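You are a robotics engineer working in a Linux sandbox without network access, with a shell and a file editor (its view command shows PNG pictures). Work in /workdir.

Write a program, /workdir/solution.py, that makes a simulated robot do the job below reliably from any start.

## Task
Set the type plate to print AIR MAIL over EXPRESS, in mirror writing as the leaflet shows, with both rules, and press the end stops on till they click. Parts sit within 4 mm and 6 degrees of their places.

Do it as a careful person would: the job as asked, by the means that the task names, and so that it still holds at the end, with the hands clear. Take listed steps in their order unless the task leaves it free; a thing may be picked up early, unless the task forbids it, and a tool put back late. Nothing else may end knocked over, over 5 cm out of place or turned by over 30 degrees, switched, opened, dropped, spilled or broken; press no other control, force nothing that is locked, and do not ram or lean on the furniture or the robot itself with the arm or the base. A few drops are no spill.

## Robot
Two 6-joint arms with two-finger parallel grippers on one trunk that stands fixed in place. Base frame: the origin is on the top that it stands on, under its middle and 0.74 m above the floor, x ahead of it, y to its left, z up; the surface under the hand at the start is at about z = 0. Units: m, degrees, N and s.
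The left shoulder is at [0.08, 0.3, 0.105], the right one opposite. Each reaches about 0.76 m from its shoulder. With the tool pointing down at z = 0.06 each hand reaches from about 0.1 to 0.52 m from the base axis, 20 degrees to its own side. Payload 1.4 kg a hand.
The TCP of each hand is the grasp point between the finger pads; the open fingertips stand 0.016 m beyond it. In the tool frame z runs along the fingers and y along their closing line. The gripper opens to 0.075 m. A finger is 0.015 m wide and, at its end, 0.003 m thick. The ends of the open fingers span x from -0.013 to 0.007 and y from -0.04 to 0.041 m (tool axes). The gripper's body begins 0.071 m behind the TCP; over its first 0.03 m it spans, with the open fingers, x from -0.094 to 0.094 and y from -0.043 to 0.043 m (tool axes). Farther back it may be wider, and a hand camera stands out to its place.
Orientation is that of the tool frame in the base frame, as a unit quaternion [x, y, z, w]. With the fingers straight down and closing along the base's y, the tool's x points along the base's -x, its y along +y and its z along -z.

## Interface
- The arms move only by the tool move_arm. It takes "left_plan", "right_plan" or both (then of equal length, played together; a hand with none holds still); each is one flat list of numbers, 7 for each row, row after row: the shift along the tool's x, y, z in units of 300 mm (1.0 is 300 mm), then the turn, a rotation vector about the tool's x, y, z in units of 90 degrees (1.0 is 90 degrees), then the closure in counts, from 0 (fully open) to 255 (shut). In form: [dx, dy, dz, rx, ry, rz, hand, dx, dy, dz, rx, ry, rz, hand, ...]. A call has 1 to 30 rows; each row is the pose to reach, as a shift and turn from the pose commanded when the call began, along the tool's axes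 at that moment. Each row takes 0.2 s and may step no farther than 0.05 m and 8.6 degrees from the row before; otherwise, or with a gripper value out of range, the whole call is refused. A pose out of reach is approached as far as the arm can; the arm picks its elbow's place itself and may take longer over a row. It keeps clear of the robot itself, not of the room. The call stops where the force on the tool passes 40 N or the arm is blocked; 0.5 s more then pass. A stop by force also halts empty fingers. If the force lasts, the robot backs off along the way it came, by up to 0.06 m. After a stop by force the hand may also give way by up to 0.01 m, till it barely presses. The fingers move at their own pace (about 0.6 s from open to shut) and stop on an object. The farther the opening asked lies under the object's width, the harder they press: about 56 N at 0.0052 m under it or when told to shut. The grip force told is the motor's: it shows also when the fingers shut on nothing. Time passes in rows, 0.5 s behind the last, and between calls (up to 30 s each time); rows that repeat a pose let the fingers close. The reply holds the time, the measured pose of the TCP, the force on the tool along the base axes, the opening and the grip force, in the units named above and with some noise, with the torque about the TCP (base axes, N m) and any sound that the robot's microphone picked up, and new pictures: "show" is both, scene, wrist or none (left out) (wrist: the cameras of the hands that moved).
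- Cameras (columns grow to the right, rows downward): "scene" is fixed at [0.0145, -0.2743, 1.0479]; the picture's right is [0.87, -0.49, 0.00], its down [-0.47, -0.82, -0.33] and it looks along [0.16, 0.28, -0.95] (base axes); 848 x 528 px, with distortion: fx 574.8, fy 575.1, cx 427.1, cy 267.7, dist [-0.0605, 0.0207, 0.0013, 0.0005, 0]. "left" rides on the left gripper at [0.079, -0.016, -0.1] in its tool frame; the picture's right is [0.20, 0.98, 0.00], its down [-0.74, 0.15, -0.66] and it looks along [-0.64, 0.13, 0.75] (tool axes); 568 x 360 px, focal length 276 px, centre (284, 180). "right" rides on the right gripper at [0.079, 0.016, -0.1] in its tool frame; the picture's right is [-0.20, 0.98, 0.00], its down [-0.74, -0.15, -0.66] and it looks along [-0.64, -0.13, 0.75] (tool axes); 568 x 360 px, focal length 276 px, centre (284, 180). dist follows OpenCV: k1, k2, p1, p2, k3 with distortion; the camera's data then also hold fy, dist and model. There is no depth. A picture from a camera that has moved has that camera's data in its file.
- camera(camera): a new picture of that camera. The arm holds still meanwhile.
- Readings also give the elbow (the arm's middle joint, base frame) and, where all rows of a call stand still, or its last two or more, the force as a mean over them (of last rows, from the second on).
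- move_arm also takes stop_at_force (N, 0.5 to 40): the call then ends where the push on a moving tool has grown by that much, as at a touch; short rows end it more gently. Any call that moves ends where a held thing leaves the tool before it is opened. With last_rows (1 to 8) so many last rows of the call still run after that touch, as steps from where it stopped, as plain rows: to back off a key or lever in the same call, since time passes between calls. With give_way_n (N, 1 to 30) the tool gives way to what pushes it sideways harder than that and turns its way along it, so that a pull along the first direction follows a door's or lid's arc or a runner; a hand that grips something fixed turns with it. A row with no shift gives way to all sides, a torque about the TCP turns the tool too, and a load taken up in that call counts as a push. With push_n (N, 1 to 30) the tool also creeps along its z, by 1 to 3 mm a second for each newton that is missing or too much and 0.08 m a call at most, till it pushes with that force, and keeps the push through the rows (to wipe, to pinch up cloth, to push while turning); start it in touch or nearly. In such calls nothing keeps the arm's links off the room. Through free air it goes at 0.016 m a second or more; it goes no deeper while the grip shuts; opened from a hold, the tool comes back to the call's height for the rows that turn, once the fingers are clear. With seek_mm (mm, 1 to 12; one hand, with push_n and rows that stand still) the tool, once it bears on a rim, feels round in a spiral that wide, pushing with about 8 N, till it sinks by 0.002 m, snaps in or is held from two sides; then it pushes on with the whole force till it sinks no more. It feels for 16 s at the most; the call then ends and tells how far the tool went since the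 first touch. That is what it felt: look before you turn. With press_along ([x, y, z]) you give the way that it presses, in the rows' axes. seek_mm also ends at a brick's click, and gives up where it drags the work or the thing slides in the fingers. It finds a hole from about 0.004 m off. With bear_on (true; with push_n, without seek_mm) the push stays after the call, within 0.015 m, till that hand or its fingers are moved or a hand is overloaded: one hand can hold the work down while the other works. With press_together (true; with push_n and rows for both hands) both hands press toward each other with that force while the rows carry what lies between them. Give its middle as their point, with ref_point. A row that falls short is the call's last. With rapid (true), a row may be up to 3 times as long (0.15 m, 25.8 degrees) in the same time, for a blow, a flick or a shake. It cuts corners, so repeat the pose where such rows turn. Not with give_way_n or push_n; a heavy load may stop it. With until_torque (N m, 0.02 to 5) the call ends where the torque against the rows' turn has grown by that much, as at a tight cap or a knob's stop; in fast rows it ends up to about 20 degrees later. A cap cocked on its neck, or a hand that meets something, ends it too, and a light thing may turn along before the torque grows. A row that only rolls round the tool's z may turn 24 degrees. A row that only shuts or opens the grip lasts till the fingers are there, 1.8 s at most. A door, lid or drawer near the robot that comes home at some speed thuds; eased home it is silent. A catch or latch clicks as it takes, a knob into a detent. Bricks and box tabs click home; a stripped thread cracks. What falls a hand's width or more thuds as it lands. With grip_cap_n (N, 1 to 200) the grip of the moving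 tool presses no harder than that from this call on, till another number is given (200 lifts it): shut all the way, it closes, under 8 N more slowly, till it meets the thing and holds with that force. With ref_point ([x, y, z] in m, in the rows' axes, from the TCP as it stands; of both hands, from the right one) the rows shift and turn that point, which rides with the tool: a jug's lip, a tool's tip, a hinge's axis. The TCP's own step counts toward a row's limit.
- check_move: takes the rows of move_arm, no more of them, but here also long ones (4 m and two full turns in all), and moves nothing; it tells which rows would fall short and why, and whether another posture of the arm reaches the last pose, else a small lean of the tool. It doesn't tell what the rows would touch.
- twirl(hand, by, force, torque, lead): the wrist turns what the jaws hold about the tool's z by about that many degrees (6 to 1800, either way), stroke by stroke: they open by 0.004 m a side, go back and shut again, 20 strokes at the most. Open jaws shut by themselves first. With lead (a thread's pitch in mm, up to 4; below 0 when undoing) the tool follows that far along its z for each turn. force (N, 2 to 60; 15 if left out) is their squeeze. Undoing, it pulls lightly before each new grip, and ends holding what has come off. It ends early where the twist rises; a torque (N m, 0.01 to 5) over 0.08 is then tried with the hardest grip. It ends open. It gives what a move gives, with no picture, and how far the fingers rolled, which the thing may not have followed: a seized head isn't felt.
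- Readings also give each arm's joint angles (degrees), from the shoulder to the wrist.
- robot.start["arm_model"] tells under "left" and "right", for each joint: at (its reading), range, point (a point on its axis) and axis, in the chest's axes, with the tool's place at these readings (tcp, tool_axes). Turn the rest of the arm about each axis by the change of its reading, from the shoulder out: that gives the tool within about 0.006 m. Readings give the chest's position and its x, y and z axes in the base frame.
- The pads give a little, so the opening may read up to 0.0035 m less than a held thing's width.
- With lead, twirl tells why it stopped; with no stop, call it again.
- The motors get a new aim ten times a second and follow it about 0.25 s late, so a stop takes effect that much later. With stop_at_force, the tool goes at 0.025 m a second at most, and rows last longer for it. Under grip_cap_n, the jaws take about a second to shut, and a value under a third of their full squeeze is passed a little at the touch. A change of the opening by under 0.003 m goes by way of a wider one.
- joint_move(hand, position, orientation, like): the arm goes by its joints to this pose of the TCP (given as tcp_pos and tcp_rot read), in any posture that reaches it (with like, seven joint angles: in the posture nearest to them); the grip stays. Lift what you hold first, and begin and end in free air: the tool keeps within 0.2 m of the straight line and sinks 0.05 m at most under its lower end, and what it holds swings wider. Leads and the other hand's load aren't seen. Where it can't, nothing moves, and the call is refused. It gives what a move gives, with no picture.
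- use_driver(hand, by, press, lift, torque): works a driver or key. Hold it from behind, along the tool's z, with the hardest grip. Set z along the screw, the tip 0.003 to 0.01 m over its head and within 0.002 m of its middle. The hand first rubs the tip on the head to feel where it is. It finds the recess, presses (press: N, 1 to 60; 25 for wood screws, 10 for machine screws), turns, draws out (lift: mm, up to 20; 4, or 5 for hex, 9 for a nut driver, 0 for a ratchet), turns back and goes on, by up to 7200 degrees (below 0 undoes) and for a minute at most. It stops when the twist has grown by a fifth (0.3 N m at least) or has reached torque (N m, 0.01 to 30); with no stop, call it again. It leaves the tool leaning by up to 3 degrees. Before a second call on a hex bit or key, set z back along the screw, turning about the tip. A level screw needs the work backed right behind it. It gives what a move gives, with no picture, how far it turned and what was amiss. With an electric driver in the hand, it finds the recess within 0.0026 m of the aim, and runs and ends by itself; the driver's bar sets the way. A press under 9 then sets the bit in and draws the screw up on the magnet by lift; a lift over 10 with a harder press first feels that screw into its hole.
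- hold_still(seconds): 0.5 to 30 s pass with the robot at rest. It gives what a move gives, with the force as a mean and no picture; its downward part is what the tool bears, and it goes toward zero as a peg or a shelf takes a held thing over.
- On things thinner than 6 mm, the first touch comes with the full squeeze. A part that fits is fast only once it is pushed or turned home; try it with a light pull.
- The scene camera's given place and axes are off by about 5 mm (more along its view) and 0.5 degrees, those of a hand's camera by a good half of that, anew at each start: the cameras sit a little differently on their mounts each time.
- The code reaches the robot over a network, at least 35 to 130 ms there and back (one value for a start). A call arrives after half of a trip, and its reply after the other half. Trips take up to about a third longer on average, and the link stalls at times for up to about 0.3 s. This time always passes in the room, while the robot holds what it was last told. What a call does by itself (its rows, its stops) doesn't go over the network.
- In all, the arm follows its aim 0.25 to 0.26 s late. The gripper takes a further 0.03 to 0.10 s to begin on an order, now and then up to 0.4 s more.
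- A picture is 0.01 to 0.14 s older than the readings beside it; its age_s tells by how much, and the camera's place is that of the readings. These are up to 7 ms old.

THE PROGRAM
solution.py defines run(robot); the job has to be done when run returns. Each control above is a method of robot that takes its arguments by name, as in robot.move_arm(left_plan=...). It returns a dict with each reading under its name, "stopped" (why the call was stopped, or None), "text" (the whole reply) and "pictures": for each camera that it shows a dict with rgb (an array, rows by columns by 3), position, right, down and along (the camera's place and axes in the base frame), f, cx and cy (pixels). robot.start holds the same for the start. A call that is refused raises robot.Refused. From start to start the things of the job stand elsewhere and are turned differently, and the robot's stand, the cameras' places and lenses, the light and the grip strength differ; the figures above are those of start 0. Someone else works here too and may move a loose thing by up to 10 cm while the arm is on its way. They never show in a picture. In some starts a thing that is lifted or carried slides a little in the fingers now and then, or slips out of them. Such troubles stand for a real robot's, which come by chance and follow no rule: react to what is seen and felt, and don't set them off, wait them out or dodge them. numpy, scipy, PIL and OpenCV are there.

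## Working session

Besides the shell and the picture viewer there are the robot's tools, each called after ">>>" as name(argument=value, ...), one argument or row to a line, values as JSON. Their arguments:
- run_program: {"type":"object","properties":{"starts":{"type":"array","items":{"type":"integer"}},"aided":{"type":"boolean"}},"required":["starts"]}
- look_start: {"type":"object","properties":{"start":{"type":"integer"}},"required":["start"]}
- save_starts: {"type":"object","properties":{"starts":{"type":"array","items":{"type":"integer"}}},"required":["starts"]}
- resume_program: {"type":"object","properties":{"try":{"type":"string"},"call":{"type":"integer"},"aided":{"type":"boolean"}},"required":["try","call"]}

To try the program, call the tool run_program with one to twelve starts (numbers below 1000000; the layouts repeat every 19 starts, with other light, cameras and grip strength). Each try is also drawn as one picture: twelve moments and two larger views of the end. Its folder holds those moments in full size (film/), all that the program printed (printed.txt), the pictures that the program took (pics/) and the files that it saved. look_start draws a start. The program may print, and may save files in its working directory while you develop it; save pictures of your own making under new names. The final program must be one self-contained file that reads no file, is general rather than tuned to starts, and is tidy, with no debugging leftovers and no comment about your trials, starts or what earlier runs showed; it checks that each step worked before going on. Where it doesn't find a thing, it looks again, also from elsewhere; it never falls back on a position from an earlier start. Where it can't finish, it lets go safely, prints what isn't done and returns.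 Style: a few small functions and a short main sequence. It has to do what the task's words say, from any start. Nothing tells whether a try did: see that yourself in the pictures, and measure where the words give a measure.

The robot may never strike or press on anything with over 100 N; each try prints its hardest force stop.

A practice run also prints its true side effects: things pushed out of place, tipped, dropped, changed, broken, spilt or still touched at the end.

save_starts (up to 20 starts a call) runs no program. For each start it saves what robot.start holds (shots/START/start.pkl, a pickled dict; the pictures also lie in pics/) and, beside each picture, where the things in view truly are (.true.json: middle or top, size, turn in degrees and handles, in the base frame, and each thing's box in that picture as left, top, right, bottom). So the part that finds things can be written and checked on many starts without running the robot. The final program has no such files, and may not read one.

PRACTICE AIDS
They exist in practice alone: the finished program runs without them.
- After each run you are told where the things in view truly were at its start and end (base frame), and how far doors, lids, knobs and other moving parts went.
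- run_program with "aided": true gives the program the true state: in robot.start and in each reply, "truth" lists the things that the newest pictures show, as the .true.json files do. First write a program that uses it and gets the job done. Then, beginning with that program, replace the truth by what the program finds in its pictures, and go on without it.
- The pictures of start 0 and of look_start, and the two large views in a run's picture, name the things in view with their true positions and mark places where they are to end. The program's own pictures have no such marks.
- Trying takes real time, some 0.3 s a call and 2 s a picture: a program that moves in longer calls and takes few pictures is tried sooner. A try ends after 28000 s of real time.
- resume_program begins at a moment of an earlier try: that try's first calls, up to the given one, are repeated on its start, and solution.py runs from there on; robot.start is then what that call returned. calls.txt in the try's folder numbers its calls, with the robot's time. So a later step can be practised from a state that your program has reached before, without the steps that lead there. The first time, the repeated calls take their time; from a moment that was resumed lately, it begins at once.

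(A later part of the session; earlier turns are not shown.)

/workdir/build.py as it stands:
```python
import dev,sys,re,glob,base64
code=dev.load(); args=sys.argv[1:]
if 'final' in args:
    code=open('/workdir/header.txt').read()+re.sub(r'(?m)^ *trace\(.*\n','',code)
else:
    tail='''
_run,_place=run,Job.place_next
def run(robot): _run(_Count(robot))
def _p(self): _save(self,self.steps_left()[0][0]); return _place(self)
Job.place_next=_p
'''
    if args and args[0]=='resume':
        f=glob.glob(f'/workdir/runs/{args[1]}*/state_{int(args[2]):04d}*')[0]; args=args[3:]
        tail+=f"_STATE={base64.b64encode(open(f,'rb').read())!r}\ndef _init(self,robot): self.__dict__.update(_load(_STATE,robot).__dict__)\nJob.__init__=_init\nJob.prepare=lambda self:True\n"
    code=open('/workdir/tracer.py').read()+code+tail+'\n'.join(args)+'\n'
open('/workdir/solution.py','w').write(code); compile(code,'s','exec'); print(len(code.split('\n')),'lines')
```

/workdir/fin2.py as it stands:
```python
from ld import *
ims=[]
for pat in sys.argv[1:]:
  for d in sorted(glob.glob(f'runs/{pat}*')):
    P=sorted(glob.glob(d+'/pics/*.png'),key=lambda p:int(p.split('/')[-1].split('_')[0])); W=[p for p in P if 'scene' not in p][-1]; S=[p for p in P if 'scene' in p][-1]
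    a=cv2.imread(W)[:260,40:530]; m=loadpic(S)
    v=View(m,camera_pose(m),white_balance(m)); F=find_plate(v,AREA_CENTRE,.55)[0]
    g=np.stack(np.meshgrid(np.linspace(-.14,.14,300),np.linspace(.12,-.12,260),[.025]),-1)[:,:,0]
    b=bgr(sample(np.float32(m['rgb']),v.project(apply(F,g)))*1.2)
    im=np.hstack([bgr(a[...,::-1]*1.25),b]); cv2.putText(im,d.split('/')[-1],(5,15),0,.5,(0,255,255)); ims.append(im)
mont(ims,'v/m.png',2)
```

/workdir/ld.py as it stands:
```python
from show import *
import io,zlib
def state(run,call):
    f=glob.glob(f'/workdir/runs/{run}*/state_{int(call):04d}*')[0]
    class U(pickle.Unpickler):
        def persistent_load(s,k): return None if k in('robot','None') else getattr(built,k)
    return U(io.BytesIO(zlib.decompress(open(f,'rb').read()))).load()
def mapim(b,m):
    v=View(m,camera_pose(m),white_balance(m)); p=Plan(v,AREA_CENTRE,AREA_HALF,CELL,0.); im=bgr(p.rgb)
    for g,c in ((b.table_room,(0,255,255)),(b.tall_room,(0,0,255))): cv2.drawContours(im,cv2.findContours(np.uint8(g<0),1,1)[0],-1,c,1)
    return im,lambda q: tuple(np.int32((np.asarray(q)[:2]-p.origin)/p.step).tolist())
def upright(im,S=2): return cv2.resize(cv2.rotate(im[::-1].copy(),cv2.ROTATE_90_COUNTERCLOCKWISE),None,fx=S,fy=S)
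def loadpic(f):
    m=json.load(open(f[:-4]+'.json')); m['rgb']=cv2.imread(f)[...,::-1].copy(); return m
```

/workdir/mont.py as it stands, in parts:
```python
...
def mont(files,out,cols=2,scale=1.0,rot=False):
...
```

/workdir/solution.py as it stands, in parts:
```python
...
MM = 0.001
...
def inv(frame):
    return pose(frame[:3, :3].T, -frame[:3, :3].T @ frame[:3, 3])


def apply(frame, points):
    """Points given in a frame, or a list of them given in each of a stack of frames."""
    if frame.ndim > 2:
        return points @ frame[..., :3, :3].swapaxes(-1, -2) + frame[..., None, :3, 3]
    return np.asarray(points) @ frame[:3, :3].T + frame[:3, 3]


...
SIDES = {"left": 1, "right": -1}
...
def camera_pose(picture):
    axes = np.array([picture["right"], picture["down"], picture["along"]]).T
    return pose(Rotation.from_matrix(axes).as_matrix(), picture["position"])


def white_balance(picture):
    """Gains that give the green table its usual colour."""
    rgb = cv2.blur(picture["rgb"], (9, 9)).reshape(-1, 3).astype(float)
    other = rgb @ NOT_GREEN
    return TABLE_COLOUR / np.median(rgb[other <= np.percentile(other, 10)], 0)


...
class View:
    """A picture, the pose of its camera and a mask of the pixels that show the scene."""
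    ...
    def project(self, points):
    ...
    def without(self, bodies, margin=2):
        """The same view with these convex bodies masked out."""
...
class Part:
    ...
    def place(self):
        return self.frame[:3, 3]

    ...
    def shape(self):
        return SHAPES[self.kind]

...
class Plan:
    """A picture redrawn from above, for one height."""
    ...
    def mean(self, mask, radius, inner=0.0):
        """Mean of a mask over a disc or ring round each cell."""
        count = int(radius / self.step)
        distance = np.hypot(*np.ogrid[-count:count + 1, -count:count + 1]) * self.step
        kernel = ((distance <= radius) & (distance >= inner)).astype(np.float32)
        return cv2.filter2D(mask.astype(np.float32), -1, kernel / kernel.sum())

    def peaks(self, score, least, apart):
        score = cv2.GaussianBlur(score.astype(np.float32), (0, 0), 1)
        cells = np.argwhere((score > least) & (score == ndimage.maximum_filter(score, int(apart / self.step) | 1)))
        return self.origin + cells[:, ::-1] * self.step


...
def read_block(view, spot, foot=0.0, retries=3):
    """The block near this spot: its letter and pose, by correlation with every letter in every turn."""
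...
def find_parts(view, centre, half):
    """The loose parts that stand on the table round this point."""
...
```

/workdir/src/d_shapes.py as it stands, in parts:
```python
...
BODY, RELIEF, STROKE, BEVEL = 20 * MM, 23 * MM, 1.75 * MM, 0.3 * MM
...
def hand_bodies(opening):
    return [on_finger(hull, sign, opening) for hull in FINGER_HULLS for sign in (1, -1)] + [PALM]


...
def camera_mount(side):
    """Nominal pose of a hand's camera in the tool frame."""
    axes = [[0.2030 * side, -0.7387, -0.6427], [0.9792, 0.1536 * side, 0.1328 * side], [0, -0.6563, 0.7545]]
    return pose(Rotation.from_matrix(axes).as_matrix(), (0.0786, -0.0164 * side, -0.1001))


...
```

>>> run_program(
  starts=[3002,3003,3004,3005,3006,3007,3008,3009,3010,3011],
)

```text
start 3002: the program ran to its end; ended at 786 s after 438 calls; force stops 0; side effects: none; picture: runs/074_start3002/film.png
truly, at the start (base frame, m): type plate middle [0.31, 0.0, 0.011], turned -90.0 degrees; letter a type block middle [0.433, 0.103, 0.012], turned -48.0 degrees; letter i type block middle [0.332, -0.412, 0.012], turned 22.0 degrees; letter r type block middle [0.269, 0.234, 0.012], turned -133.0 degrees; blank type block middle [0.427, -0.328, 0.01], turned 73.0 degrees; letter m type block middle [0.19, 0.047, 0.012], turned 34.0 degrees; letter a type block middle [0.419, 0.274, 0.012], turned -14.0 degrees; letter i type block middle [0.467, 0.351, 0.012], turned -58.0 degrees; letter l type block middle [0.232, 0.163, 0.012], turned -139.0 degrees; letter e type block middle [0.382, -0.359, 0.012], turned -10.0 degrees; letter x type block middle [0.453, 0.017, 0.012], turned 150.0 degrees; letter p type block middle [0.173, -0.117, 0.012], turned 129.0 degrees; letter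 r type block middle [0.255, 0.359, 0.012], turned -62.0 degrees; letter e type block middle [0.501, -0.072, 0.012], turned 25.0 degrees; letter s type block middle [0.225, -0.23, 0.012], turned 123.0 degrees; letter s type block middle [0.397, -0.23, 0.012], turned 25.0 degrees
truly, at the end (base frame, m): type plate middle [0.31, 0.0, 0.011], turned -90.0 degrees; letter a type block middle [0.336, -0.082, 0.021], turned -90.0 degrees; letter i type block middle [0.336, 0.038, 0.021], turned 90.0 degrees; letter r type block middle [0.284, -0.012, 0.021], turned -90.0 degrees; blank type block middle [0.336, -0.022, 0.019], turned 90.0 degrees; letter m type block middle [0.336, -0.002, 0.021], turned -90.0 degrees; letter a type block middle [0.336, 0.018, 0.021], turned -90.0 degrees; letter i type block middle [0.336, -0.062, 0.021], turned -90.0 degrees; letter l type block middle [0.336, 0.058, 0.021], turned -90.0 degrees; letter e type block middle [0.284, -0.072, 0.021], turned -90.0 degrees; letter x type block middle [0.284, -0.052, 0.021], turned 90.0 degrees; letter p type block middle [0.284, -0.032, 0.021], turned -90.0 degrees; letter r type block middle [0.336, -0.042, 0.021], turned -90.0 degrees; letter e type block middle [0.284, 0.008, 0.021], turned -90.0 degrees; letter s type block middle [0.284, 0.048, 0.021], turned -90.0 degrees; letter s type block middle [0.284, 0.028, 0.021], turned 90.0 degrees
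The plate is set.

start 3003: the program ran to its end; ended at 1004 s after 537 calls; force stops 0; side effects: none; picture: runs/074_start3003/film.png
truly, at the start (base frame, m): type plate middle [0.36, -0.05, 0.011], turned -90.0 degrees; letter a type block middle [0.234, -0.144, 0.012], turned -150.0 degrees; letter i type block middle [0.18, -0.416, 0.012], turned 12.0 degrees; letter r type block middle [0.261, 0.191, 0.012], turned 121.0 degrees; blank type block middle [0.349, -0.333, 0.01], turned 176.0 degrees; letter m type block middle [0.212, 0.22, 0.012], turned -163.0 degrees; letter a type block middle [0.562, -0.031, 0.012], turned 160.0 degrees; letter i type block middle [0.55, -0.136, 0.012], turned 131.0 degrees; letter l type block middle [0.236, 0.094, 0.012], turned -74.0 degrees; letter e type block middle [0.245, -0.332, 0.012], turned -2.0 degrees; letter x type block middle [0.387, 0.217, 0.012], turned -36.0 degrees; letter p type block middle [0.539, -0.292, 0.012], turned 53.0 degrees; letter r type block middle [0.506, 0.309, 0.012], turned -163.0 degrees; letter e type block middle [0.468, 0.216, 0.012], turned -178.0 degrees; letter s type block middle [0.439, -0.265, 0.012], turned -168.0 degrees; letter s type block middle [0.307, -0.391, 0.012], turned 118.0 degrees
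truly, at the end (base frame, m): type plate middle [0.36, -0.05, 0.011], turned -90.0 degrees; letter a type block middle [0.386, -0.132, 0.021], turned -90.0 degrees; letter i type block middle [0.386, -0.112, 0.021], turned 90.0 degrees; letter r type block middle [0.386, -0.092, 0.021], turned -90.0 degrees; blank type block middle [0.386, -0.072, 0.019], turned -90.0 degrees; letter m type block middle [0.386, -0.052, 0.021], turned -90.0 degrees; letter a type block middle [0.386, -0.032, 0.021], turned -90.0 degrees; letter i type block middle [0.386, -0.012, 0.021], turned 90.0 degrees; letter l type block middle [0.386, 0.008, 0.021], turned -90.0 degrees; letter e type block middle [0.334, -0.122, 0.021], turned -90.0 degrees; letter x type block middle [0.334, -0.102, 0.021], turned -90.0 degrees; letter p type block middle [0.334, -0.082, 0.021], turned -90.0 degrees; letter r type block middle [0.334, -0.062, 0.021], turned -90.0 degrees; letter e type block middle [0.334, -0.042, 0.021], turned -90.0 degrees; letter s type block middle [0.334, -0.002, 0.021], turned -90.0 degrees; letter s type block middle [0.334, -0.022, 0.021], turned -90.0 degrees
Setback: the way is blocked.
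The plate is set.

start 3004: the program ran to its end; ended at 824 s after 478 calls; force stops 0; side effects: none; picture: runs/074_start3004/film.png
truly, at the start (base frame, m): type plate middle [0.31, 0.0, 0.011], turned -90.0 degrees; letter a type block middle [0.455, 0.024, 0.012], turned -80.0 degrees; letter i type block middle [0.166, -0.29, 0.012], turned -54.0 degrees; letter r type block middle [0.116, 0.075, 0.012], turned -161.0 degrees; blank type block middle [0.194, -0.23, 0.01], turned 163.0 degrees; letter m type block middle [0.365, 0.135, 0.012], turned 78.0 degrees; letter a type block middle [0.295, 0.258, 0.012], turned 117.0 degrees; letter i type block middle [0.184, 0.303, 0.012], turned 45.0 degrees; letter l type block middle [0.156, 0.209, 0.012], turned 69.0 degrees; letter e type block middle [0.55, -0.085, 0.012], turned 152.0 degrees; letter x type block middle [0.167, 0.119, 0.012], turned -70.0 degrees; letter p type block middle [0.498, -0.154, 0.012], turned -76.0 degrees; letter r type block middle [0.165, -0.044, 0.012], turned -33.0 degrees; letter e type block middle [0.27, 0.184, 0.012], turned 56.0 degrees; letter s type block middle [0.347, -0.375, 0.012], turned -93.0 degrees; letter s type block middle [0.367, -0.245, 0.012], turned 30.0 degrees
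truly, at the end (base frame, m): type plate middle [0.31, 0.0, 0.011], turned -90.0 degrees; letter a type block middle [0.336, -0.082, 0.021], turned -90.0 degrees; letter i type block middle [0.336, 0.038, 0.021], turned 90.0 degrees; letter r type block middle [0.284, -0.012, 0.021], turned -90.0 degrees; blank type block middle [0.336, -0.022, 0.019], turned -90.0 degrees; letter m type block middle [0.336, -0.002, 0.021], turned -90.0 degrees; letter a type block middle [0.336, 0.018, 0.021], turned -90.0 degrees; letter i type block middle [0.336, -0.062, 0.021], turned 90.0 degrees; letter l type block middle [0.336, 0.058, 0.021], turned -90.0 degrees; letter e type block middle [0.284, 0.008, 0.021], turned -90.0 degrees; letter x type block middle [0.284, -0.052, 0.021], turned -90.0 degrees; letter p type block middle [0.284, -0.032, 0.021], turned -90.0 degrees; letter r type block middle [0.336, -0.042, 0.021], turned -90.0 degrees; letter e type block middle [0.284, -0.072, 0.021], turned -90.0 degrees; letter s type block middle [0.284, 0.048, 0.021], turned 90.0 degrees; letter s type block middle [0.284, 0.028, 0.021], turned 90.0 degrees
The plate is set.

start 3005: the program ran to its end; ended at 863 s after 464 calls; force stops 0; side effects: none; picture: runs/074_start3005/film.png
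truly, at the start (base frame, m): type plate middle [0.36, -0.05, 0.011], turned -90.0 degrees; letter a type block middle [0.385, 0.188, 0.012], turned 74.0 degrees; letter r type block middle [0.158, 0.037, 0.012], turned -174.0 degrees; blank type block middle [0.568, -0.235, 0.01], turned 38.0 degrees; letter m type block middle [0.227, 0.023, 0.012], turned 13.0 degrees; letter a type block middle [0.49, -0.082, 0.012], turned 132.0 degrees; letter i type block middle [0.545, -0.049, 0.012], turned 176.0 degrees; letter l type block middle [0.247, 0.231, 0.012], turned 167.0 degrees; letter e type block middle [0.451, -0.26, 0.012], turned -56.0 degrees; letter x type block middle [0.496, 0.024, 0.012], turned 7.0 degrees; letter p type block middle [0.395, -0.321, 0.012], turned 153.0 degrees; letter r type block middle [0.337, 0.142, 0.012], turned 40.0 degrees; letter e type block middle [0.455, 0.126, 0.012], turned 179.0 degrees; letter s type block middle [0.576, -0.102, 0.012], turned -147.0 degrees; letter s type block middle [0.239, -0.177, 0.012], turned -4.0 degrees; type rule middle [0.536, 0.124, 0.012], turned 95.0 degrees
truly, at the end (base frame, m): type plate middle [0.36, -0.05, 0.011], turned -90.0 degrees; letter a type block middle [0.386, -0.032, 0.021], turned -90.0 degrees; letter i type block middle [0.386, -0.012, 0.021], turned -90.0 degrees; letter r type block middle [0.334, -0.062, 0.021], turned -90.0 degrees; blank type block middle [0.386, -0.072, 0.019], turned 90.0 degrees; letter m type block middle [0.386, -0.052, 0.021], turned -90.0 degrees; letter a type block middle [0.386, -0.132, 0.021], turned -90.0 degrees; letter i type block middle [0.386, -0.112, 0.021], turned -90.0 degrees; letter l type block middle [0.386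, 0.008, 0.021], turned -90.0 degrees; letter e type block middle [0.334, -0.122, 0.021], turned -90.0 degrees; letter x type block middle [0.334, -0.102, 0.021], turned -90.0 degrees; letter p type block middle [0.334, -0.082, 0.021], turned -90.0 degrees; letter r type block middle [0.386, -0.092, 0.021], turned -90.0 degrees; letter e type block middle [0.334, -0.042, 0.021], turned -90.0 degrees; letter s type block middle [0.334, -0.002, 0.021], turned -90.0 degrees; letter s type block middle [0.334, -0.022, 0.021], turned 90.0 degrees
The plate is set.

start 3006: the program ran to its end; ended at 812 s after 461 calls; force stops 0; side effects: none; picture: runs/074_start3006/film.png
truly, at the start (base frame, m): type plate middle [0.31, 0.0, 0.011], turned -90.0 degrees; letter a type block middle [0.351, 0.256, 0.012], turned 45.0 degrees; letter i type block middle [0.262, -0.403, 0.012], turned -52.0 degrees; letter r type block middle [0.352, 0.384, 0.012], turned -37.0 degrees; letter m type block middle [0.434, 0.145, 0.012], turned -82.0 degrees; letter a type block middle [0.315, 0.166, 0.012], turned -113.0 degrees; letter i type block middle [0.414, 0.356, 0.012], turned 52.0 degrees; letter l type block middle [0.158, 0.125, 0.012], turned 101.0 degrees; letter e type block middle [0.437, -0.423, 0.012], turned 138.0 degrees; letter x type block middle [0.485, 0.285, 0.012], turned -25.0 degrees; letter p type block middle [0.51, -0.066, 0.012], turned -122.0 degrees; letter r type block middle [0.271, 0.362, 0.012], turned 23.0 degrees; letter e type block middle [0.459, 0.041, 0.012], turned -105.0 degrees; letter s type block middle [0.172, 0.073, 0.012], turned -26.0 degrees; letter s type block middle [0.188, -0.338, 0.012], turned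 88.0 degrees; type rule middle [0.519, 0.058, 0.012], turned 82.0 degrees
truly, at the end (base frame, m): type plate middle [0.31, 0.0, 0.011], turned -90.0 degrees; letter a type block middle [0.336, 0.018, 0.021], turned -90.0 degrees; letter i type block middle [0.336, -0.062, 0.021], turned 90.0 degrees; letter r type block middle [0.284, -0.012, 0.021], turned -90.0 degrees; blank type block middle [0.336, -0.022, 0.019], turned -90.0 degrees; letter m type block middle [0.336, -0.002, 0.021], turned -90.0 degrees; letter a type block middle [0.336, -0.082, 0.021], turned -90.0 degrees; letter i type block middle [0.336, 0.038, 0.021], turned -90.0 degrees; letter l type block middle [0.336, 0.058, 0.021], turned -90.0 degrees; letter e type block middle [0.284, -0.072, 0.021], turned -90.0 degrees; letter x type block middle [0.284, -0.052, 0.021], turned -90.0 degrees; letter p type block middle [0.284, -0.032, 0.021], turned -90.0 degrees; letter r type block middle [0.336, -0.042, 0.021], turned -90.0 degrees; letter e type block middle [0.284, 0.008, 0.021], turned -90.0 degrees; letter s type block middle [0.284, 0.028, 0.021], turned -90.0 degrees; letter s type block middle [0.284, 0.048, 0.021], turned 89.0 degrees
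Setback: the part is not the one expected.
The plate is set.

start 3007: the program ran to its end; ended at 767 s after 444 calls; force stops 0; side effects: none; picture: runs/074_start3007/film.png
truly, at the start (base frame, m): type plate middle [0.31, 0.0, 0.011], turned -90.0 degrees; letter a type block middle [0.496, 0.087, 0.012], turned 156.0 degrees; letter i type block middle [0.469, -0.01, 0.012], turned 99.0 degrees; letter r type block middle [0.306, 0.152, 0.012], turned 128.0 degrees; blank type block middle [0.234, -0.356, 0.01], turned -35.0 degrees; letter m type block middle [0.089, 0.055, 0.012], turned 77.0 degrees; letter a type block middle [0.434, 0.047, 0.012], turned -144.0 degrees; letter i type block middle [0.29, 0.208, 0.012], turned 122.0 degrees; letter l type block middle [0.143, 0.082, 0.012], turned -15.0 degrees; letter e type block middle [0.462, -0.214, 0.012], turned 130.0 degrees; letter x type block middle [0.228, -0.145, 0.012], turned 1.0 degrees; letter p type block middle [0.165, -0.077, 0.012], turned -26.0 degrees; letter r type block middle [0.16, 0.015, 0.012], turned -52.0 degrees; letter e type block middle [0.382, 0.254, 0.012], turned -3.0 degrees; letter s type block middle [0.078, -0.127, 0.012], turned -72.0 degrees; letter s type block middle [0.368, -0.25, 0.012], turned -68.0 degrees
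truly, at the end (base frame, m): type plate middle [0.282, 0.01, 0.011], turned -90.0 degrees; letter a type block middle [0.308, 0.028, 0.021], turned -90.0 degrees; letter i type block middle [0.308, 0.048, 0.021], turned 90.0 degrees; letter r type block middle [0.256, -0.002, 0.021], turned -90.0 degrees; blank type block middle [0.307, -0.012, 0.019], turned 90.0 degrees; letter m type block middle [0.308, 0.008, 0.021], turned -90.0 degrees; letter a type block middle [0.308, -0.072, 0.021], turned -90.0 degrees; letter i type block middle [0.307, -0.052, 0.021], turned 90.0 degrees; letter l type block middle [0.308, 0.068, 0.021], turned -90.0 degrees; letter e type block middle [0.256, 0.018, 0.021], turned -90.0 degrees; letter x type block middle [0.256, -0.042, 0.021], turned 90.0 degrees; letter p type block middle [0.256, -0.022, 0.021], turned -90.0 degrees; letter r type block middle [0.308, -0.032, 0.021], turned -90.0 degrees; letter e type block middle [0.256, -0.062, 0.021], turned -90.0 degrees; letter s type block middle [0.256, 0.058, 0.021], turned 90.0 degrees; letter s type block middle [0.256, 0.038, 0.021], turned 90.0 degrees
The plate is set.

start 3008: the program ran to its end; ended at 829 s after 485 calls; force stops 0; side effects: none; picture: runs/074_start3008/film.png
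truly, at the start (base frame, m): type plate middle [0.396, -0.24, 0.011], turned -45.0 degrees; letter a type block middle [0.478, -0.063, 0.012], turned 138.0 degrees; letter i type block middle [0.591, -0.373, 0.012], turned 164.0 degrees; letter r type block middle [0.19, -0.143, 0.012], turned -120.0 degrees; blank type block middle [0.587, -0.564, 0.01], turned -107.0 degrees; letter m type block middle [0.522, -0.198, 0.012], turned 116.0 degrees; letter a type block middle [0.339, -0.077, 0.012], turned -58.0 degrees; letter i type block middle [0.398, -0.069, 0.012], turned 157.0 degrees; letter l type block middle [0.141, -0.125, 0.012], turned -64.0 degrees; letter e type block middle [0.597, -0.206, 0.012], turned -38.0 degrees; letter x type block middle [0.281, 0.068, 0.012], turned -65.0 degrees; letter p type block middle [0.278, -0.46, 0.012], turned 23.0 degrees; letter r type block middle [0.339, -0.388, 0.012], turned 27.0 degrees; letter e type block middle [0.206, -0.252, 0.012], turned -8.0 degrees; letter s type block middle [0.484, -0.398, 0.012], turned 72.0 degrees; letter s type block middle [0.534, -0.491, 0.012], turned -105.0 degrees
truly, at the end (base frame, m): type plate middle [0.396, -0.24, 0.011], turned -45.0 degrees; letter a type block middle [0.402, -0.21, 0.021], turned -45.0 degrees; letter i type block middle [0.388, -0.195, 0.021], turned 135.0 degrees; letter r type block middle [0.387, -0.267, 0.021], turned -45.0 degrees; blank type block middle [0.43, -0.238, 0.019], turned 135.0 degrees; letter m type block middle [0.416, -0.223, 0.021], turned -45.0 degrees; letter a type block middle [0.473, -0.28, 0.021], turned -45.0 degrees; letter i type block middle [0.459, -0.266, 0.021], turned 135.0 degrees; letter l type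 block middle [0.374, -0.181, 0.021], turned -45.0 degrees; letter e type block middle [0.372, -0.253, 0.021], turned -45.0 degrees; letter x type block middle [0.414, -0.296, 0.021], turned 135.0 degrees; letter p type block middle [0.4, -0.282, 0.021], turned -45.0 degrees; letter r type block middle [0.444, -0.252, 0.021], turned -45.0 degrees; letter e type block middle [0.429, -0.31, 0.021], turned -45.0 degrees; letter s type block middle [0.358, -0.239, 0.021], turned -45.0 degrees; letter s type block middle [0.344, -0.225, 0.021], turned 135.0 degrees
Setback: the part is not where it was.
The plate is set.

start 3009: the program ran to its end; ended at 948 s after 529 calls; force stops 0; side effects: none; picture: runs/074_start3009/film.png
truly, at the start (base frame, m): type plate middle [0.327, -0.038, 0.011], turned -78.0 degrees; letter a type block middle [0.526, 0.255, 0.012], turned -173.0 degrees; letter i type block middle [0.579, -0.263, 0.012], turned 150.0 degrees; letter r type block middle [0.293, 0.2, 0.012], turned 92.0 degrees; blank type block middle [0.345, -0.316, 0.01], turned 96.0 degrees; letter m type block middle [0.572, 0.058, 0.012], turned -117.0 degrees; letter a type block middle [0.096, 0.073, 0.012], turned 1.0 degrees; letter i type block middle [0.377, 0.231, 0.012], turned -107.0 degrees; letter l type block middle [0.337, 0.142, 0.012], turned -110.0 degrees; letter e type block middle [0.341, -0.364, 0.012], turned -175.0 degrees; letter x type block middle [0.359, 0.293, 0.012], turned -74.0 degrees; letter p type block middle [0.152, -0.053, 0.012], turned 16.0 degrees; letter r type block middle [0.427, 0.28, 0.012], turned -152.0 degrees; letter e type block middle [0.507, 0.048, 0.012], turned 56.0 degrees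; letter s type block middle [0.466, -0.424, 0.012], turned 64.0 degrees; letter s type block middle [0.577, -0.196, 0.012], turned 76.0 degrees
truly, at the end (base frame, m): type plate middle [0.327, -0.038, 0.011], turned -78.0 degrees; letter a type block middle [0.369, -0.113, 0.021], turned -78.0 degrees; letter i type block middle [0.345, 0.004, 0.021], turned -78.0 degrees; letter r type block middle [0.361, -0.074, 0.021], turned -78.0 degrees; blank type block middle [0.357, -0.055, 0.019], turned -78.0 degrees; letter m type block middle [0.353, -0.035, 0.021], turned -78.0 degrees; letter a type block middle [0.349, -0.016, 0.021], turned -78.0 degrees; letter i type block middle [0.365, -0.094, 0.021], turned 102.0 degrees; letter l type block middle [0.341, 0.024, 0.021], turned -78.0 degrees; letter e type block middle [0.316, -0.114, 0.021], turned -78.0 degrees; letter x type block middle [0.312, -0.095, 0.021], turned -78.0 degrees; letter p type block middle [0.308, -0.075, 0.021], turned -78.0 degrees; letter r type block middle [0.304, -0.055, 0.021], turned -79.0 degrees; letter e type block middle [0.3, -0.035, 0.021], turned -79.0 degrees; letter s type block middle [0.296, -0.015, 0.021], turned 101.0 degrees; letter s type block middle [0.292, 0.005, 0.021], turned -79.0 degrees
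The plate is set.

start 3010: the program ran to its end; ended at 780 s after 432 calls; force stops 0; side effects: none; picture: runs/074_start3010/film.png
truly, at the start (base frame, m): type plate middle [0.36, -0.05, 0.011], turned -90.0 degrees; letter a type block middle [0.304, 0.098, 0.012], turned -61.0 degrees; letter i type block middle [0.24, 0.076, 0.012], turned -169.0 degrees; letter r type block middle [0.442, 0.147, 0.012], turned -13.0 degrees; blank type block middle [0.296, -0.417, 0.01], turned -157.0 degrees; letter m type block middle [0.194, 0.033, 0.012], turned 38.0 degrees; letter a type block middle [0.51, 0.234, 0.012], turned 84.0 degrees; letter i type block middle [0.463, 0.219, 0.012], turned 114.0 degrees; letter l type block middle [0.378, 0.237, 0.012], turned 162.0 degrees; letter e type block middle [0.484, -0.155, 0.012], turned 64.0 degrees; letter x type block middle [0.24, -0.166, 0.012], turned -109.0 degrees; letter p type block middle [0.517, -0.251, 0.012], turned 160.0 degrees; letter r type block middle [0.233, 0.177, 0.012], turned 40.0 degrees; letter e type block middle [0.326, 0.287, 0.012], turned -82.0 degrees; letter s type block middle [0.465, -0.272, 0.012], turned -68.0 degrees; letter s type block middle [0.267, -0.302, 0.012], turned 119.0 degrees
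truly, at the end (base frame, m): type plate middle [0.36, -0.05, 0.011], turned -90.0 degrees; letter a type block middle [0.386, -0.132, 0.021], turned -90.0 degrees; letter i type block middle [0.386, -0.112, 0.021], turned -90.0 degrees; letter r type block middle [0.386, -0.092, 0.021], turned -90.0 degrees; blank type block middle [0.386, -0.072, 0.019], turned -90.0 degrees; letter m type block middle [0.386, -0.052, 0.021], turned -90.0 degrees; letter a type block middle [0.386, -0.032, 0.021], turned -90.0 degrees; letter i type block middle [0.386, -0.012, 0.021], turned 90.0 degrees; letter l type block middle [0.386, 0.008, 0.021], turned -90.0 degrees; letter e type block middle [0.334, -0.042, 0.021], turned -90.0 degrees; letter x type block middle [0.334, -0.102, 0.021], turned -90.0 degrees; letter p type block middle [0.334, -0.082, 0.021], turned -90.0 degrees; letter r type block middle [0.334, -0.062, 0.021], turned -90.0 degrees; letter e type block middle [0.334, -0.122, 0.021], turned -90.0 degrees; letter s type block middle [0.334, -0.002, 0.021], turned 90.0 degrees; letter s type block middle [0.334, -0.022, 0.021], turned -90.0 degrees
The plate is set.

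start 3011: the program ran to its end; ended at 1027 s after 355 calls; force stops 0; side effects: none; picture: runs/074_start3011/film.png
truly, at the start (base frame, m): type plate middle [0.36, 0.25, 0.011], turned -90.0 degrees; letter a type block middle [0.446, 0.609, 0.012], turned 42.0 degrees; letter i type block middle [0.307, 0.098, 0.012], turned 60.0 degrees; letter r type block middle [0.247, 0.378, 0.012], turned -103.0 degrees; blank type block middle [0.361, -0.151, 0.01], turned 40.0 degrees; letter m type block middle [0.261, 0.432, 0.012], turned 38.0 degrees; letter a type block middle [0.141, 0.427, 0.012], turned 18.0 degrees; letter i type block middle [0.344, 0.438, 0.012], turned 149.0 degrees; letter l type block middle [0.307, 0.491, 0.012], turned 139.0 degrees; letter e type block middle [0.194, 0.266, 0.012], turned -161.0 degrees; letter x type block middle [0.405, 0.425, 0.012], turned 124.0 degrees; letter p type block middle [0.488, 0.087, 0.012], turned 109.0 degrees; letter r type block middle [0.438, 0.556, 0.012], turned -86.0 degrees; letter e type block middle [0.503, 0.161, 0.012], turned -21.0 degrees; letter s type block middle [0.186, 0.098, 0.012], turned -32.0 degrees; letter s type block middle [0.407, 0.016, 0.012], turned 43.0 degrees
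truly, at the end (base frame, m): type plate middle [0.36, 0.25, 0.011], turned -90.0 degrees; letter a type block middle [0.486, 0.559, 0.012], turned 56.0 degrees; letter i type block middle [0.386, 0.188, 0.021], turned 90.0 degrees; letter r type block middle [0.386, 0.208, 0.021], turned -90.0 degrees; blank type block middle [0.386, 0.228, 0.019], turned 90.0 degrees; letter m type block middle [0.386, 0.248, 0.021], turned -90.0 degrees; letter a type block middle [0.386, 0.168, 0.021], turned -90.0 degrees; letter i type block middle [0.344, 0.438, 0.012], turned 149.0 degrees; letter l type block middle [0.307, 0.491, 0.012], turned 139.0 degrees; letter e type block middle [0.194, 0.266, 0.012], turned -161.0 degrees; letter x type block middle [0.405, 0.425, 0.012], turned 124.0 degrees; letter p type block middle [0.488, 0.087, 0.012], turned 109.0 degrees; letter r type block middle [0.438, 0.554, 0.012], turned -89.0 degrees; letter e type block middle [0.503, 0.161, 0.012], turned -21.0 degrees; letter s type block middle [0.186, 0.098, 0.012], turned -32.0 degrees; letter s type block middle [0.407, 0.016, 0.012], turned 43.0 degrees
Setback: the part has slipped out.
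Giving up: no A is found.
Not set: A, I, L, E, X, P, R, E, S, S, rule, rule, stop, stop
```

```bash
cd /workdir; python3 fin2.py 074; cp v/m.png v/m2.png; ls runs/074_start3011/pics/*scene.png | xargs -n1 basename | tr '\n' ' '; python3 - <<'E'
from ld import *
d='runs/074_start3011'
S=sorted(glob.glob(d+'/pics/*scene.png')); 
ims=[cv2.imread(S[2]),cv2.imread(S[3])]
cv2.imwrite('v/m.png',np.hstack(ims))
E
```

```text
000_scene.png 006_scene.png 012_scene.png 167_scene.png 171_scene.png 178_scene.png 252_scene.png 332_scene.png 408_scene.png 
```

View /workdir/v/m2.png

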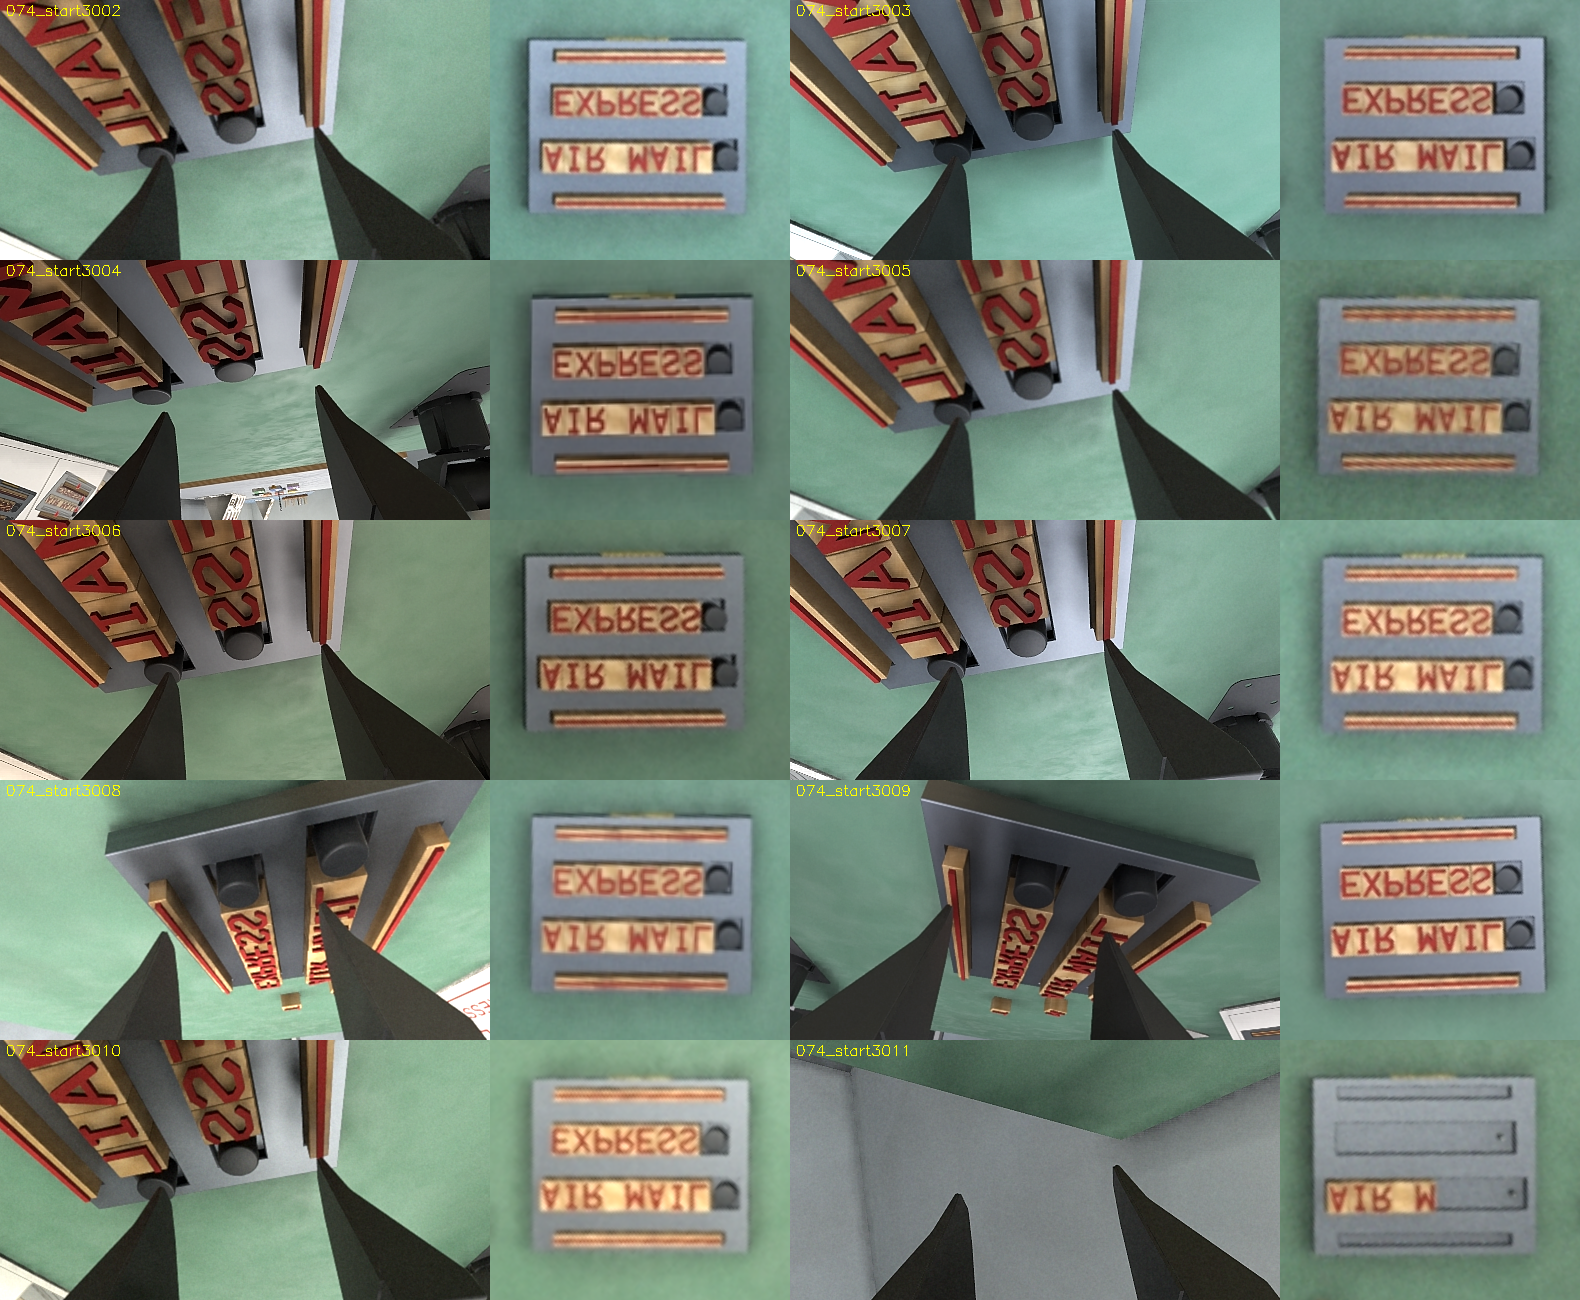

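View /workdir/v/m.png

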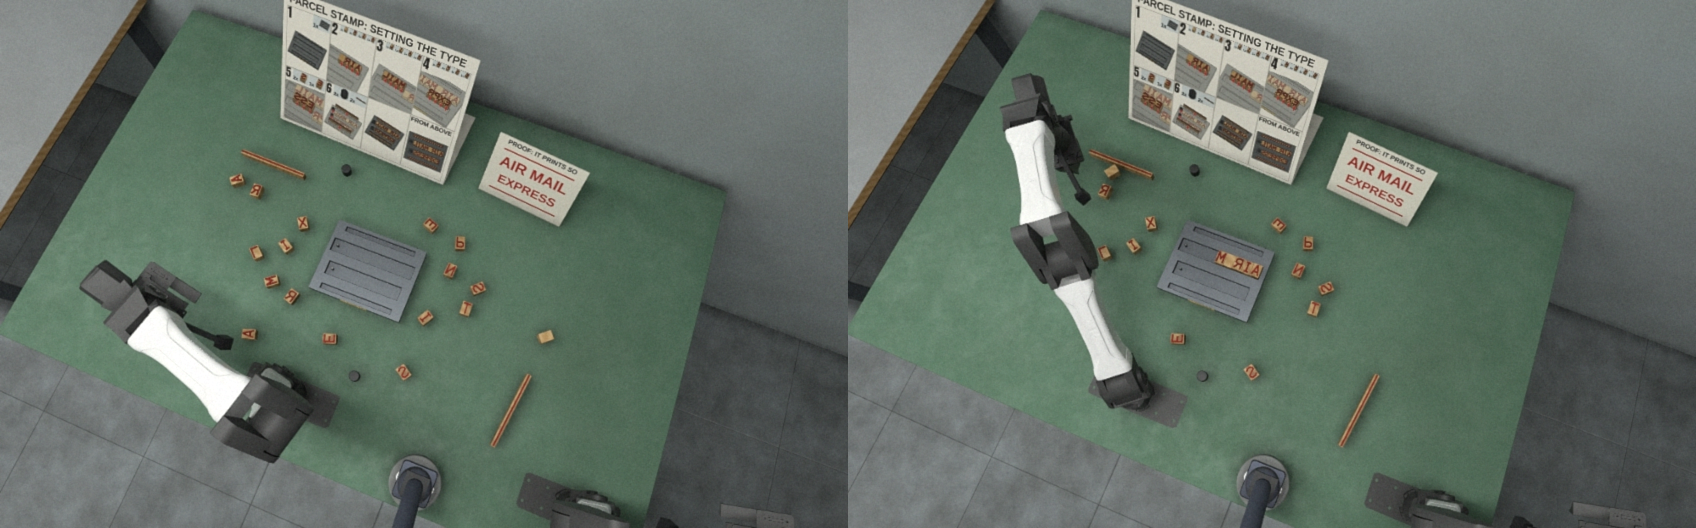

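```bash
cd /workdir; python3 build.py >/dev/null; cp final_bak9.py solution.py; cat > a3011.py <<'E'
from ld import *
d='runs/074_start3011'; P=np.array([.486,.559,.012]); ims=[]
for f in sorted(glob.glob(d+'/pics/*.png')):
    k=int(f.split('/')[-1][:3])
    if k<160: continue
    m=loadpic(f); n=f.split('_')[-1][:-4]
    g=white_balance(m if n=='scene' else loadpic(f'{d}/pics/000_{n}.png'))
    v=View(m,camera_pose(m),g)
    if n!='scene':
        tool=camera_pose(m)@inv(camera_mount(SIDES[n])); v=v.without([apply(tool,b) for b in hand_bodies(.075)],3)
    px=v.project(P)
    if not(20<px[0]<m['rgb'].shape[1]-20 and 10<px[1]<m['rgb'].shape[0]-20) or (n!='scene' and np.linalg.norm(v.camera[:2,3]-P[:2])>.24): continue
    plan=Plan(v,P,.13,2*MM,.6*BODY)
    score = plan.mean(plan.warm, 13 * MM) - plan.mean(plan.warm, 32 * MM, 24 * MM)
    alone=plan.mean(plan.green, 36 * MM, 26 * MM)
    pk=plan.peaks(score*(alone>.3),.3,30*MM)
    out=[]
    for s in pk:
        if np.linalg.norm(s-P[:2])<.04:
            b=read_block(v,s); out.append((s.round(3).tolist(),round(float(cv2.GaussianBlur(np.float32(score),(0,0),1)[tuple(np.int32(np.round((s-plan.origin)/plan.step))[::-1])]),2),b.kind,round(float(b.score),2),b.place[:2].round(3).tolist()))
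    print(f[-14:],out,[(p.kind,p.place[:2].round(3).tolist()) for p in find_parts(v,P,.13) if np.linalg.norm(p.place-P)<.06])
    if n!='scene': im=cv2.imread(f); cv2.putText(im,f[-14:],(5,15),0,.5,(0,255,255)); ims.append(im)
mont(ims[:6],'v/m.png',3)
E
python3 a3011.py; sed -n 95,215p src/d_shapes.py
```

```text
s/160_left.png [([0.514, 0.577], 0.75, 'I', 0.69, [0.515, 0.581])] [('R', [0.438, 0.562])]
s/162_left.png [([0.518, 0.571], 0.76, 'I', 0.71, [0.516, 0.568])] [('R', [0.439, 0.562])]
s/163_left.png [([0.516, 0.565], 0.72, 'I', 0.69, [0.515, 0.565])] [('R', [0.439, 0.561])]
s/165_left.png [([0.486, 0.565], 0.62, 'on end', 0.53, [0.482, 0.563]), ([0.516, 0.579], 0.59, 'I', 0.7, [0.516, 0.581])] [('R', [0.438, 0.56])]
/167_scene.png [([0.504, 0.539], 0.59, 'I', 0.72, [0.503, 0.539]), ([0.478, 0.581], 0.71, 'on end', 0.71, [0.474, 0.581])] [('rule', [0.504, 0.57]), ('R', [0.43, 0.576])]
/171_scene.png [([0.504, 0.539], 0.57, 'I', 0.71, [0.503, 0.545]), ([0.478, 0.581], 0.7, 'on end', 0.71, [0.474, 0.581])] [('rule', [0.504, 0.569]), ('R', [0.43, 0.576])]
/178_scene.png [([0.504, 0.539], 0.57, 'I', 0.72, [0.503, 0.537]), ([0.478, 0.581], 0.7, 'on end', 0.69, [0.474, 0.581])] [('rule', [0.503, 0.569]), ('R', [0.43, 0.576])]
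s/179_left.png [([0.518, 0.543], 0.73, 'I', 0.8, [0.517, 0.548])] [('rule', [0.513, 0.544])]
s/204_left.png [([0.49, 0.559], 0.47, 'on end', 0.6, [0.482, 0.56])] [('R', [0.444, 0.559])]
s/214_left.png [([0.492, 0.575], 0.61, 'on side', 0.64, [0.49, 0.575])] [('rule', [0.52, 0.561])]
/252_scene.png [([0.504, 0.537], 0.58, 'I', 0.72, [0.504, 0.541]), ([0.478, 0.581], 0.7, 'on end', 0.7, [0.474, 0.581])] [('rule', [0.503, 0.569]), ('R', [0.43, 0.576])]
s/253_left.png [([0.492, 0.555], 0.58, 'P', 0.55, [0.484, 0.557])] [('R', [0.443, 0.552]), ('I', [0.52, 0.606])]
s/254_left.png [([0.482, 0.565], 0.71, 'on end', 0.64, [0.48, 0.561])] [('R', [0.435, 0.561])]
s/263_left.png [([0.494, 0.553], 0.76, 'on end', 0.65, [0.491, 0.559])] [('R', [0.442, 0.553])]
s/284_left.png [([0.51, 0.563], 0.7, 'A', 0.68, [0.511, 0.587])] [('R', [0.438, 0.555])]
s/294_left.png [([0.48, 0.587], 0.71, 'blank', 0.92, [0.485, 0.577])] [('rule', [0.514, 0.556]), ('R', [0.436, 0.569]), ('blank', [0.485, 0.577])]
/332_scene.png [([0.504, 0.539], 0.57, 'I', 0.7, [0.503, 0.54]), ([0.478, 0.581], 0.7, 'on end', 0.7, [0.474, 0.582])] [('rule', [0.504, 0.569]), ('R', [0.43, 0.576])]
s/333_left.png [([0.462, 0.559], 0.49, 'P', 0.75, [0.456, 0.559]), ([0.496, 0.565], 0.54, 'on end', 0.57, [0.486, 0.566])] []
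s/334_left.png [([0.494, 0.553], 0.51, 'on end', 0.56, [0.483, 0.55])] [('R', [0.447, 0.55])]
s/336_left.png [([0.488, 0.563], 0.53, 'on end', 0.54, [0.485, 0.564])] [('R', [0.447, 0.557]), ('I', [0.526, 0.59])]
s/364_left.png [([0.492, 0.565], 0.36, 'on end', 0.59, [0.483, 0.559])] [('R', [0.445, 0.553])]
/408_scene.png [([0.504, 0.539], 0.58, 'I', 0.71, [0.504, 0.543]), ([0.478, 0.583], 0.69, 'on end', 0.69, [0.474, 0.581])] [('rule', [0.504, 0.569]), ('R', [0.43, 0.576])]
        self.outline = self.ring * radius
        self.hull = self.corners = np.vstack([self.ring * radius, self.ring * radius + UP * height])

    def edges(self, eye):
        radius, rows = self.half[0], []
        for outward in self.ring:
            rim, span = outward * radius, np.cross(UP, outward) * radius / 8
            facing = unit((eye - rim)[:2]) @ outward[:2]
            if facing > 0.15:
                rows.append(edge(rim - span, rim + span, outward - UP, -BRIGHT))
            elif facing < -0.15:
                rows.append(edge(rim - span + UP * self.height, rim + span + UP * self.height, outward, -BRIGHT))
        grazing = np.arccos(radius / max(np.linalg.norm(eye[:2]), 1.01 * radius))
        for sign in (1, -1):
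            outward = turn(UP * sign * grazing) @ unit(eye * [1, 1, 0])
            rim = outward * radius
            rows.append(edge(rim + UP * 2 * MM, rim + UP * (self.height - 2 * MM), outward, -BRIGHT))
        return np.vstack(rows)


SHAPES = {letter: Type((10, 14), lines, 2 if letter in "INSX" else 1) for letter, lines in GLYPHS.items()}
SHAPES["blank"] = Type((10, 14), [], 2)
# A toppled block has its letter on the side toward -x.
TOPPLED = {"on side": Type((10, 14), [], 1), "on end": Type((10, 10), [], 1, 28 * MM)}
SHAPES.update(TOPPLED)
SHAPES["rule"] = Type((80, 5), [[(-76.5, 0), (76.5, 0)]], 2)
SHAPES["stop"] = EndStop(10.5 * MM, 20 * MM)

# The plate's frame lies on the table under its middle: x along the lines, y toward the upper line.
PLATE_HALF, PLATE_TOP, PLATE_FLOOR = np.array([104, 82.1]) * MM, 16 * MM, 9 * MM
CHANNELS = np.array([[-94.4, 92.3, 26, 14.1], [-84.2, 82.2, -26, 14.1],
                     [-80.15, 80.15, 68, 5.1], [-80.15, 80.15, -68, 5.1]]) * MM
PINS, PIN_HEIGHT = np.array([[-82.2, 26], [-72.0, -26]]) * MM, 12 * MM
PITCH = 20.0 * MM
PLATE_HULL = box(*PLATE_HALF, 0, PLATE_TOP)
TEXT = (["A", "I", "R", "blank", "M", "A", "I", "L"], list("EXPRESS"))
# What stands out of the plate when a line is complete, and where.
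LINES = [(Type((10 * len(line), 14), [], 2, PLATE_FLOOR + BODY - PLATE_TOP),
          np.array([wall - len(line) * PITCH / 2, middle, PLATE_TOP]))
         for line, (_, wall, middle, _) in zip(TEXT, CHANNELS)]


def plate_outline(eye):
    """The plate's outline against the table as seen from this point."""
    rows = []
    for a, b, outward in zip(PLATE_HULL, np.roll(PLATE_HULL[:4], -1, 0), FACES):
        lift = UP * (5 * MM if (eye - a) @ outward > 0 else PLATE_TOP)
        rows.append(edge(a + lift, b + lift, outward, NOT_GREEN, 7 * MM)[1:-1])
    return np.vstack(rows)


def plate_edges(eye):
    """The edges of the plate's top and of its channels as seen from this point."""
    rows = []
    for i, outward in enumerate(FACES):
        a, b = PLATE_HULL[4 + i], PLATE_HULL[4 + (i + 1) % 4]
        drop, contrast = (UP * 0.5 * MM, BRIGHT) if (eye - a) @ outward > 0.06 * eye[2] else (0, NOT_GREEN)
        rows.append(edge(a - drop, b - drop, outward, contrast, (6 + 3 * (i % 2)) * MM)[1:-1])
    return np.vstack(rows + [channel_edges(eye, *channel) for channel in CHANNELS])


def channel_edges(eye, left, right, middle, half):
    """The upper and lower edges of the dark walls that face the eye, and the rims of those that face away."""
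    corners, rows = QUADRANTS * [(right - left) / 2, half, 0] + [(left + right) / 2, middle, 0], []
    for i, outward in enumerate(FACES):
        a, b = corners[i], corners[(i + 1) % 4]
        inset, step = unit(b - a) * 1.5 * MM, 10 * MM if i % 2 else min(half / 3, 4 * MM)
        upper, lower, rim = (edge(a + inset + offset, b - inset + offset, way, contrast, step) for offset, way, contrast in (
            (UP * (PLATE_TOP - 0.85 * MM) + outward * 0.25 * MM, UP, -BRIGHT),
            (UP * (PLATE_FLOOR + 0.6 * MM) - outward * 0.25 * MM, -UP, -BRIGHT),
            (UP * PLATE_TOP + outward * MM, -outward, BRIGHT)))
        sight = eye - upper[:, :3]
        slope, broad = (sight @ outward) / sight[:, 2], -(sight @ outward) > 1.3 * (sight ** 2).sum(1)
        rows += [upper[broad], lower[broad & ((i % 2 == 0) | (-slope * 6 * MM < 2 * half - 3 * MM))]]
        if i % 2 == 0:
            rows.append(rim[slope > 0.15])
    return np.vstack(rows)


# Finger outline in the tool frame: x, distance outward from the pad, z.
FINGER_TIP, FINGER_KNEE, FINGER_ROOT, BACK_TIP, BACK_ROOT = np.array(
    [[6.71, 2.59, 14.92], [6.96, 7.37, -12.27], [7.53, 23.76, -52.78], [-5.66, -0.33, 14.01], [-45.5, 1.48, -30.99]]) * MM
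FINGER_HULLS = [np.array(points) * MM for points in (
    [[7, 2.6, 16], [7, -0.4, 16], [-5.5, -0.4, 16], [-5.5, 2.6, 16], [7, 7.4, -12], [7, 1, -12], [-29, 1, -12]],
    [[7, 7.4, -12], [7, 1, -12], [-29, 1, -12], [8, 25, -53], [8, 25, -75], [8, 2, -75], [-70, 2, -60], [-70, 25, -60]])]
PALM = box(0.045, 0.05, -0.1, -0.066) - [0.04, 0, 0]
CAMERA_HULL = box(0.055, 0.03, -0.135, -0.085) + [0.055, 0, 0]
ARM_FOOT = box(0.07, 0.08, 0, 0.1) - [0.025, 0, 0]
FULL_OPENING = 75 * MM


def on_finger(points, sign, opening):
    return points * [1, sign, 1] + [0, sign * opening / 2, 0]


def hand_bodies(opening):
    return [on_finger(hull, sign, opening) for hull in FINGER_HULLS for sign in (1, -1)] + [PALM]


def open_finger_edges(_eye):
    rows = []
    for sign in (1, -1):
        tip, knee, root, back_tip, back_root = on_finger(
            np.array([FINGER_TIP, FINGER_KNEE, FINGER_ROOT, BACK_TIP, BACK_ROOT]), sign, FULL_OPENING)
        rows += [edge(tip, knee, (0, sign, 0), -BRIGHT)[1:], edge(knee, root, (0, sign, 0), -BRIGHT)[1:-2],
                 edge(back_tip, back_root, (-0.3, -sign, 0.2), -BRIGHT)[1:-4]]
    return np.vstack(rows)


def camera_mount(side):
    """Nominal pose of a hand's camera in the tool frame."""
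    axes = [[0.2030 * side, -0.7387, -0.6427], [0.9792, 0.1536 * side, 0.1328 * side], [0, -0.6563, 0.7545]]
    return pose(Rotation.from_matrix(axes).as_matrix(), (0.0786, -0.0164 * side, -0.1001))


def arm_bodies(side, joints):
    """Rough convex hulls round the links of an arm."""
    frames = link_frames(side, joints)
    spine = [arm_root(side) - 0.08 * UP, frames[1][:3, 3], frames[2][:3, 3], apply(frames[2], (0.05, 0, 0.055)),
             frames[3][:3, 3], frames[4][:3, 3], apply(frames[5], (0.07, 0, 0))]
    knob = np.vstack([box(0.028, 0.028, -0.028, 0.028), 0.048 * np.eye(3), -0.048 * np.eye(3)])
```

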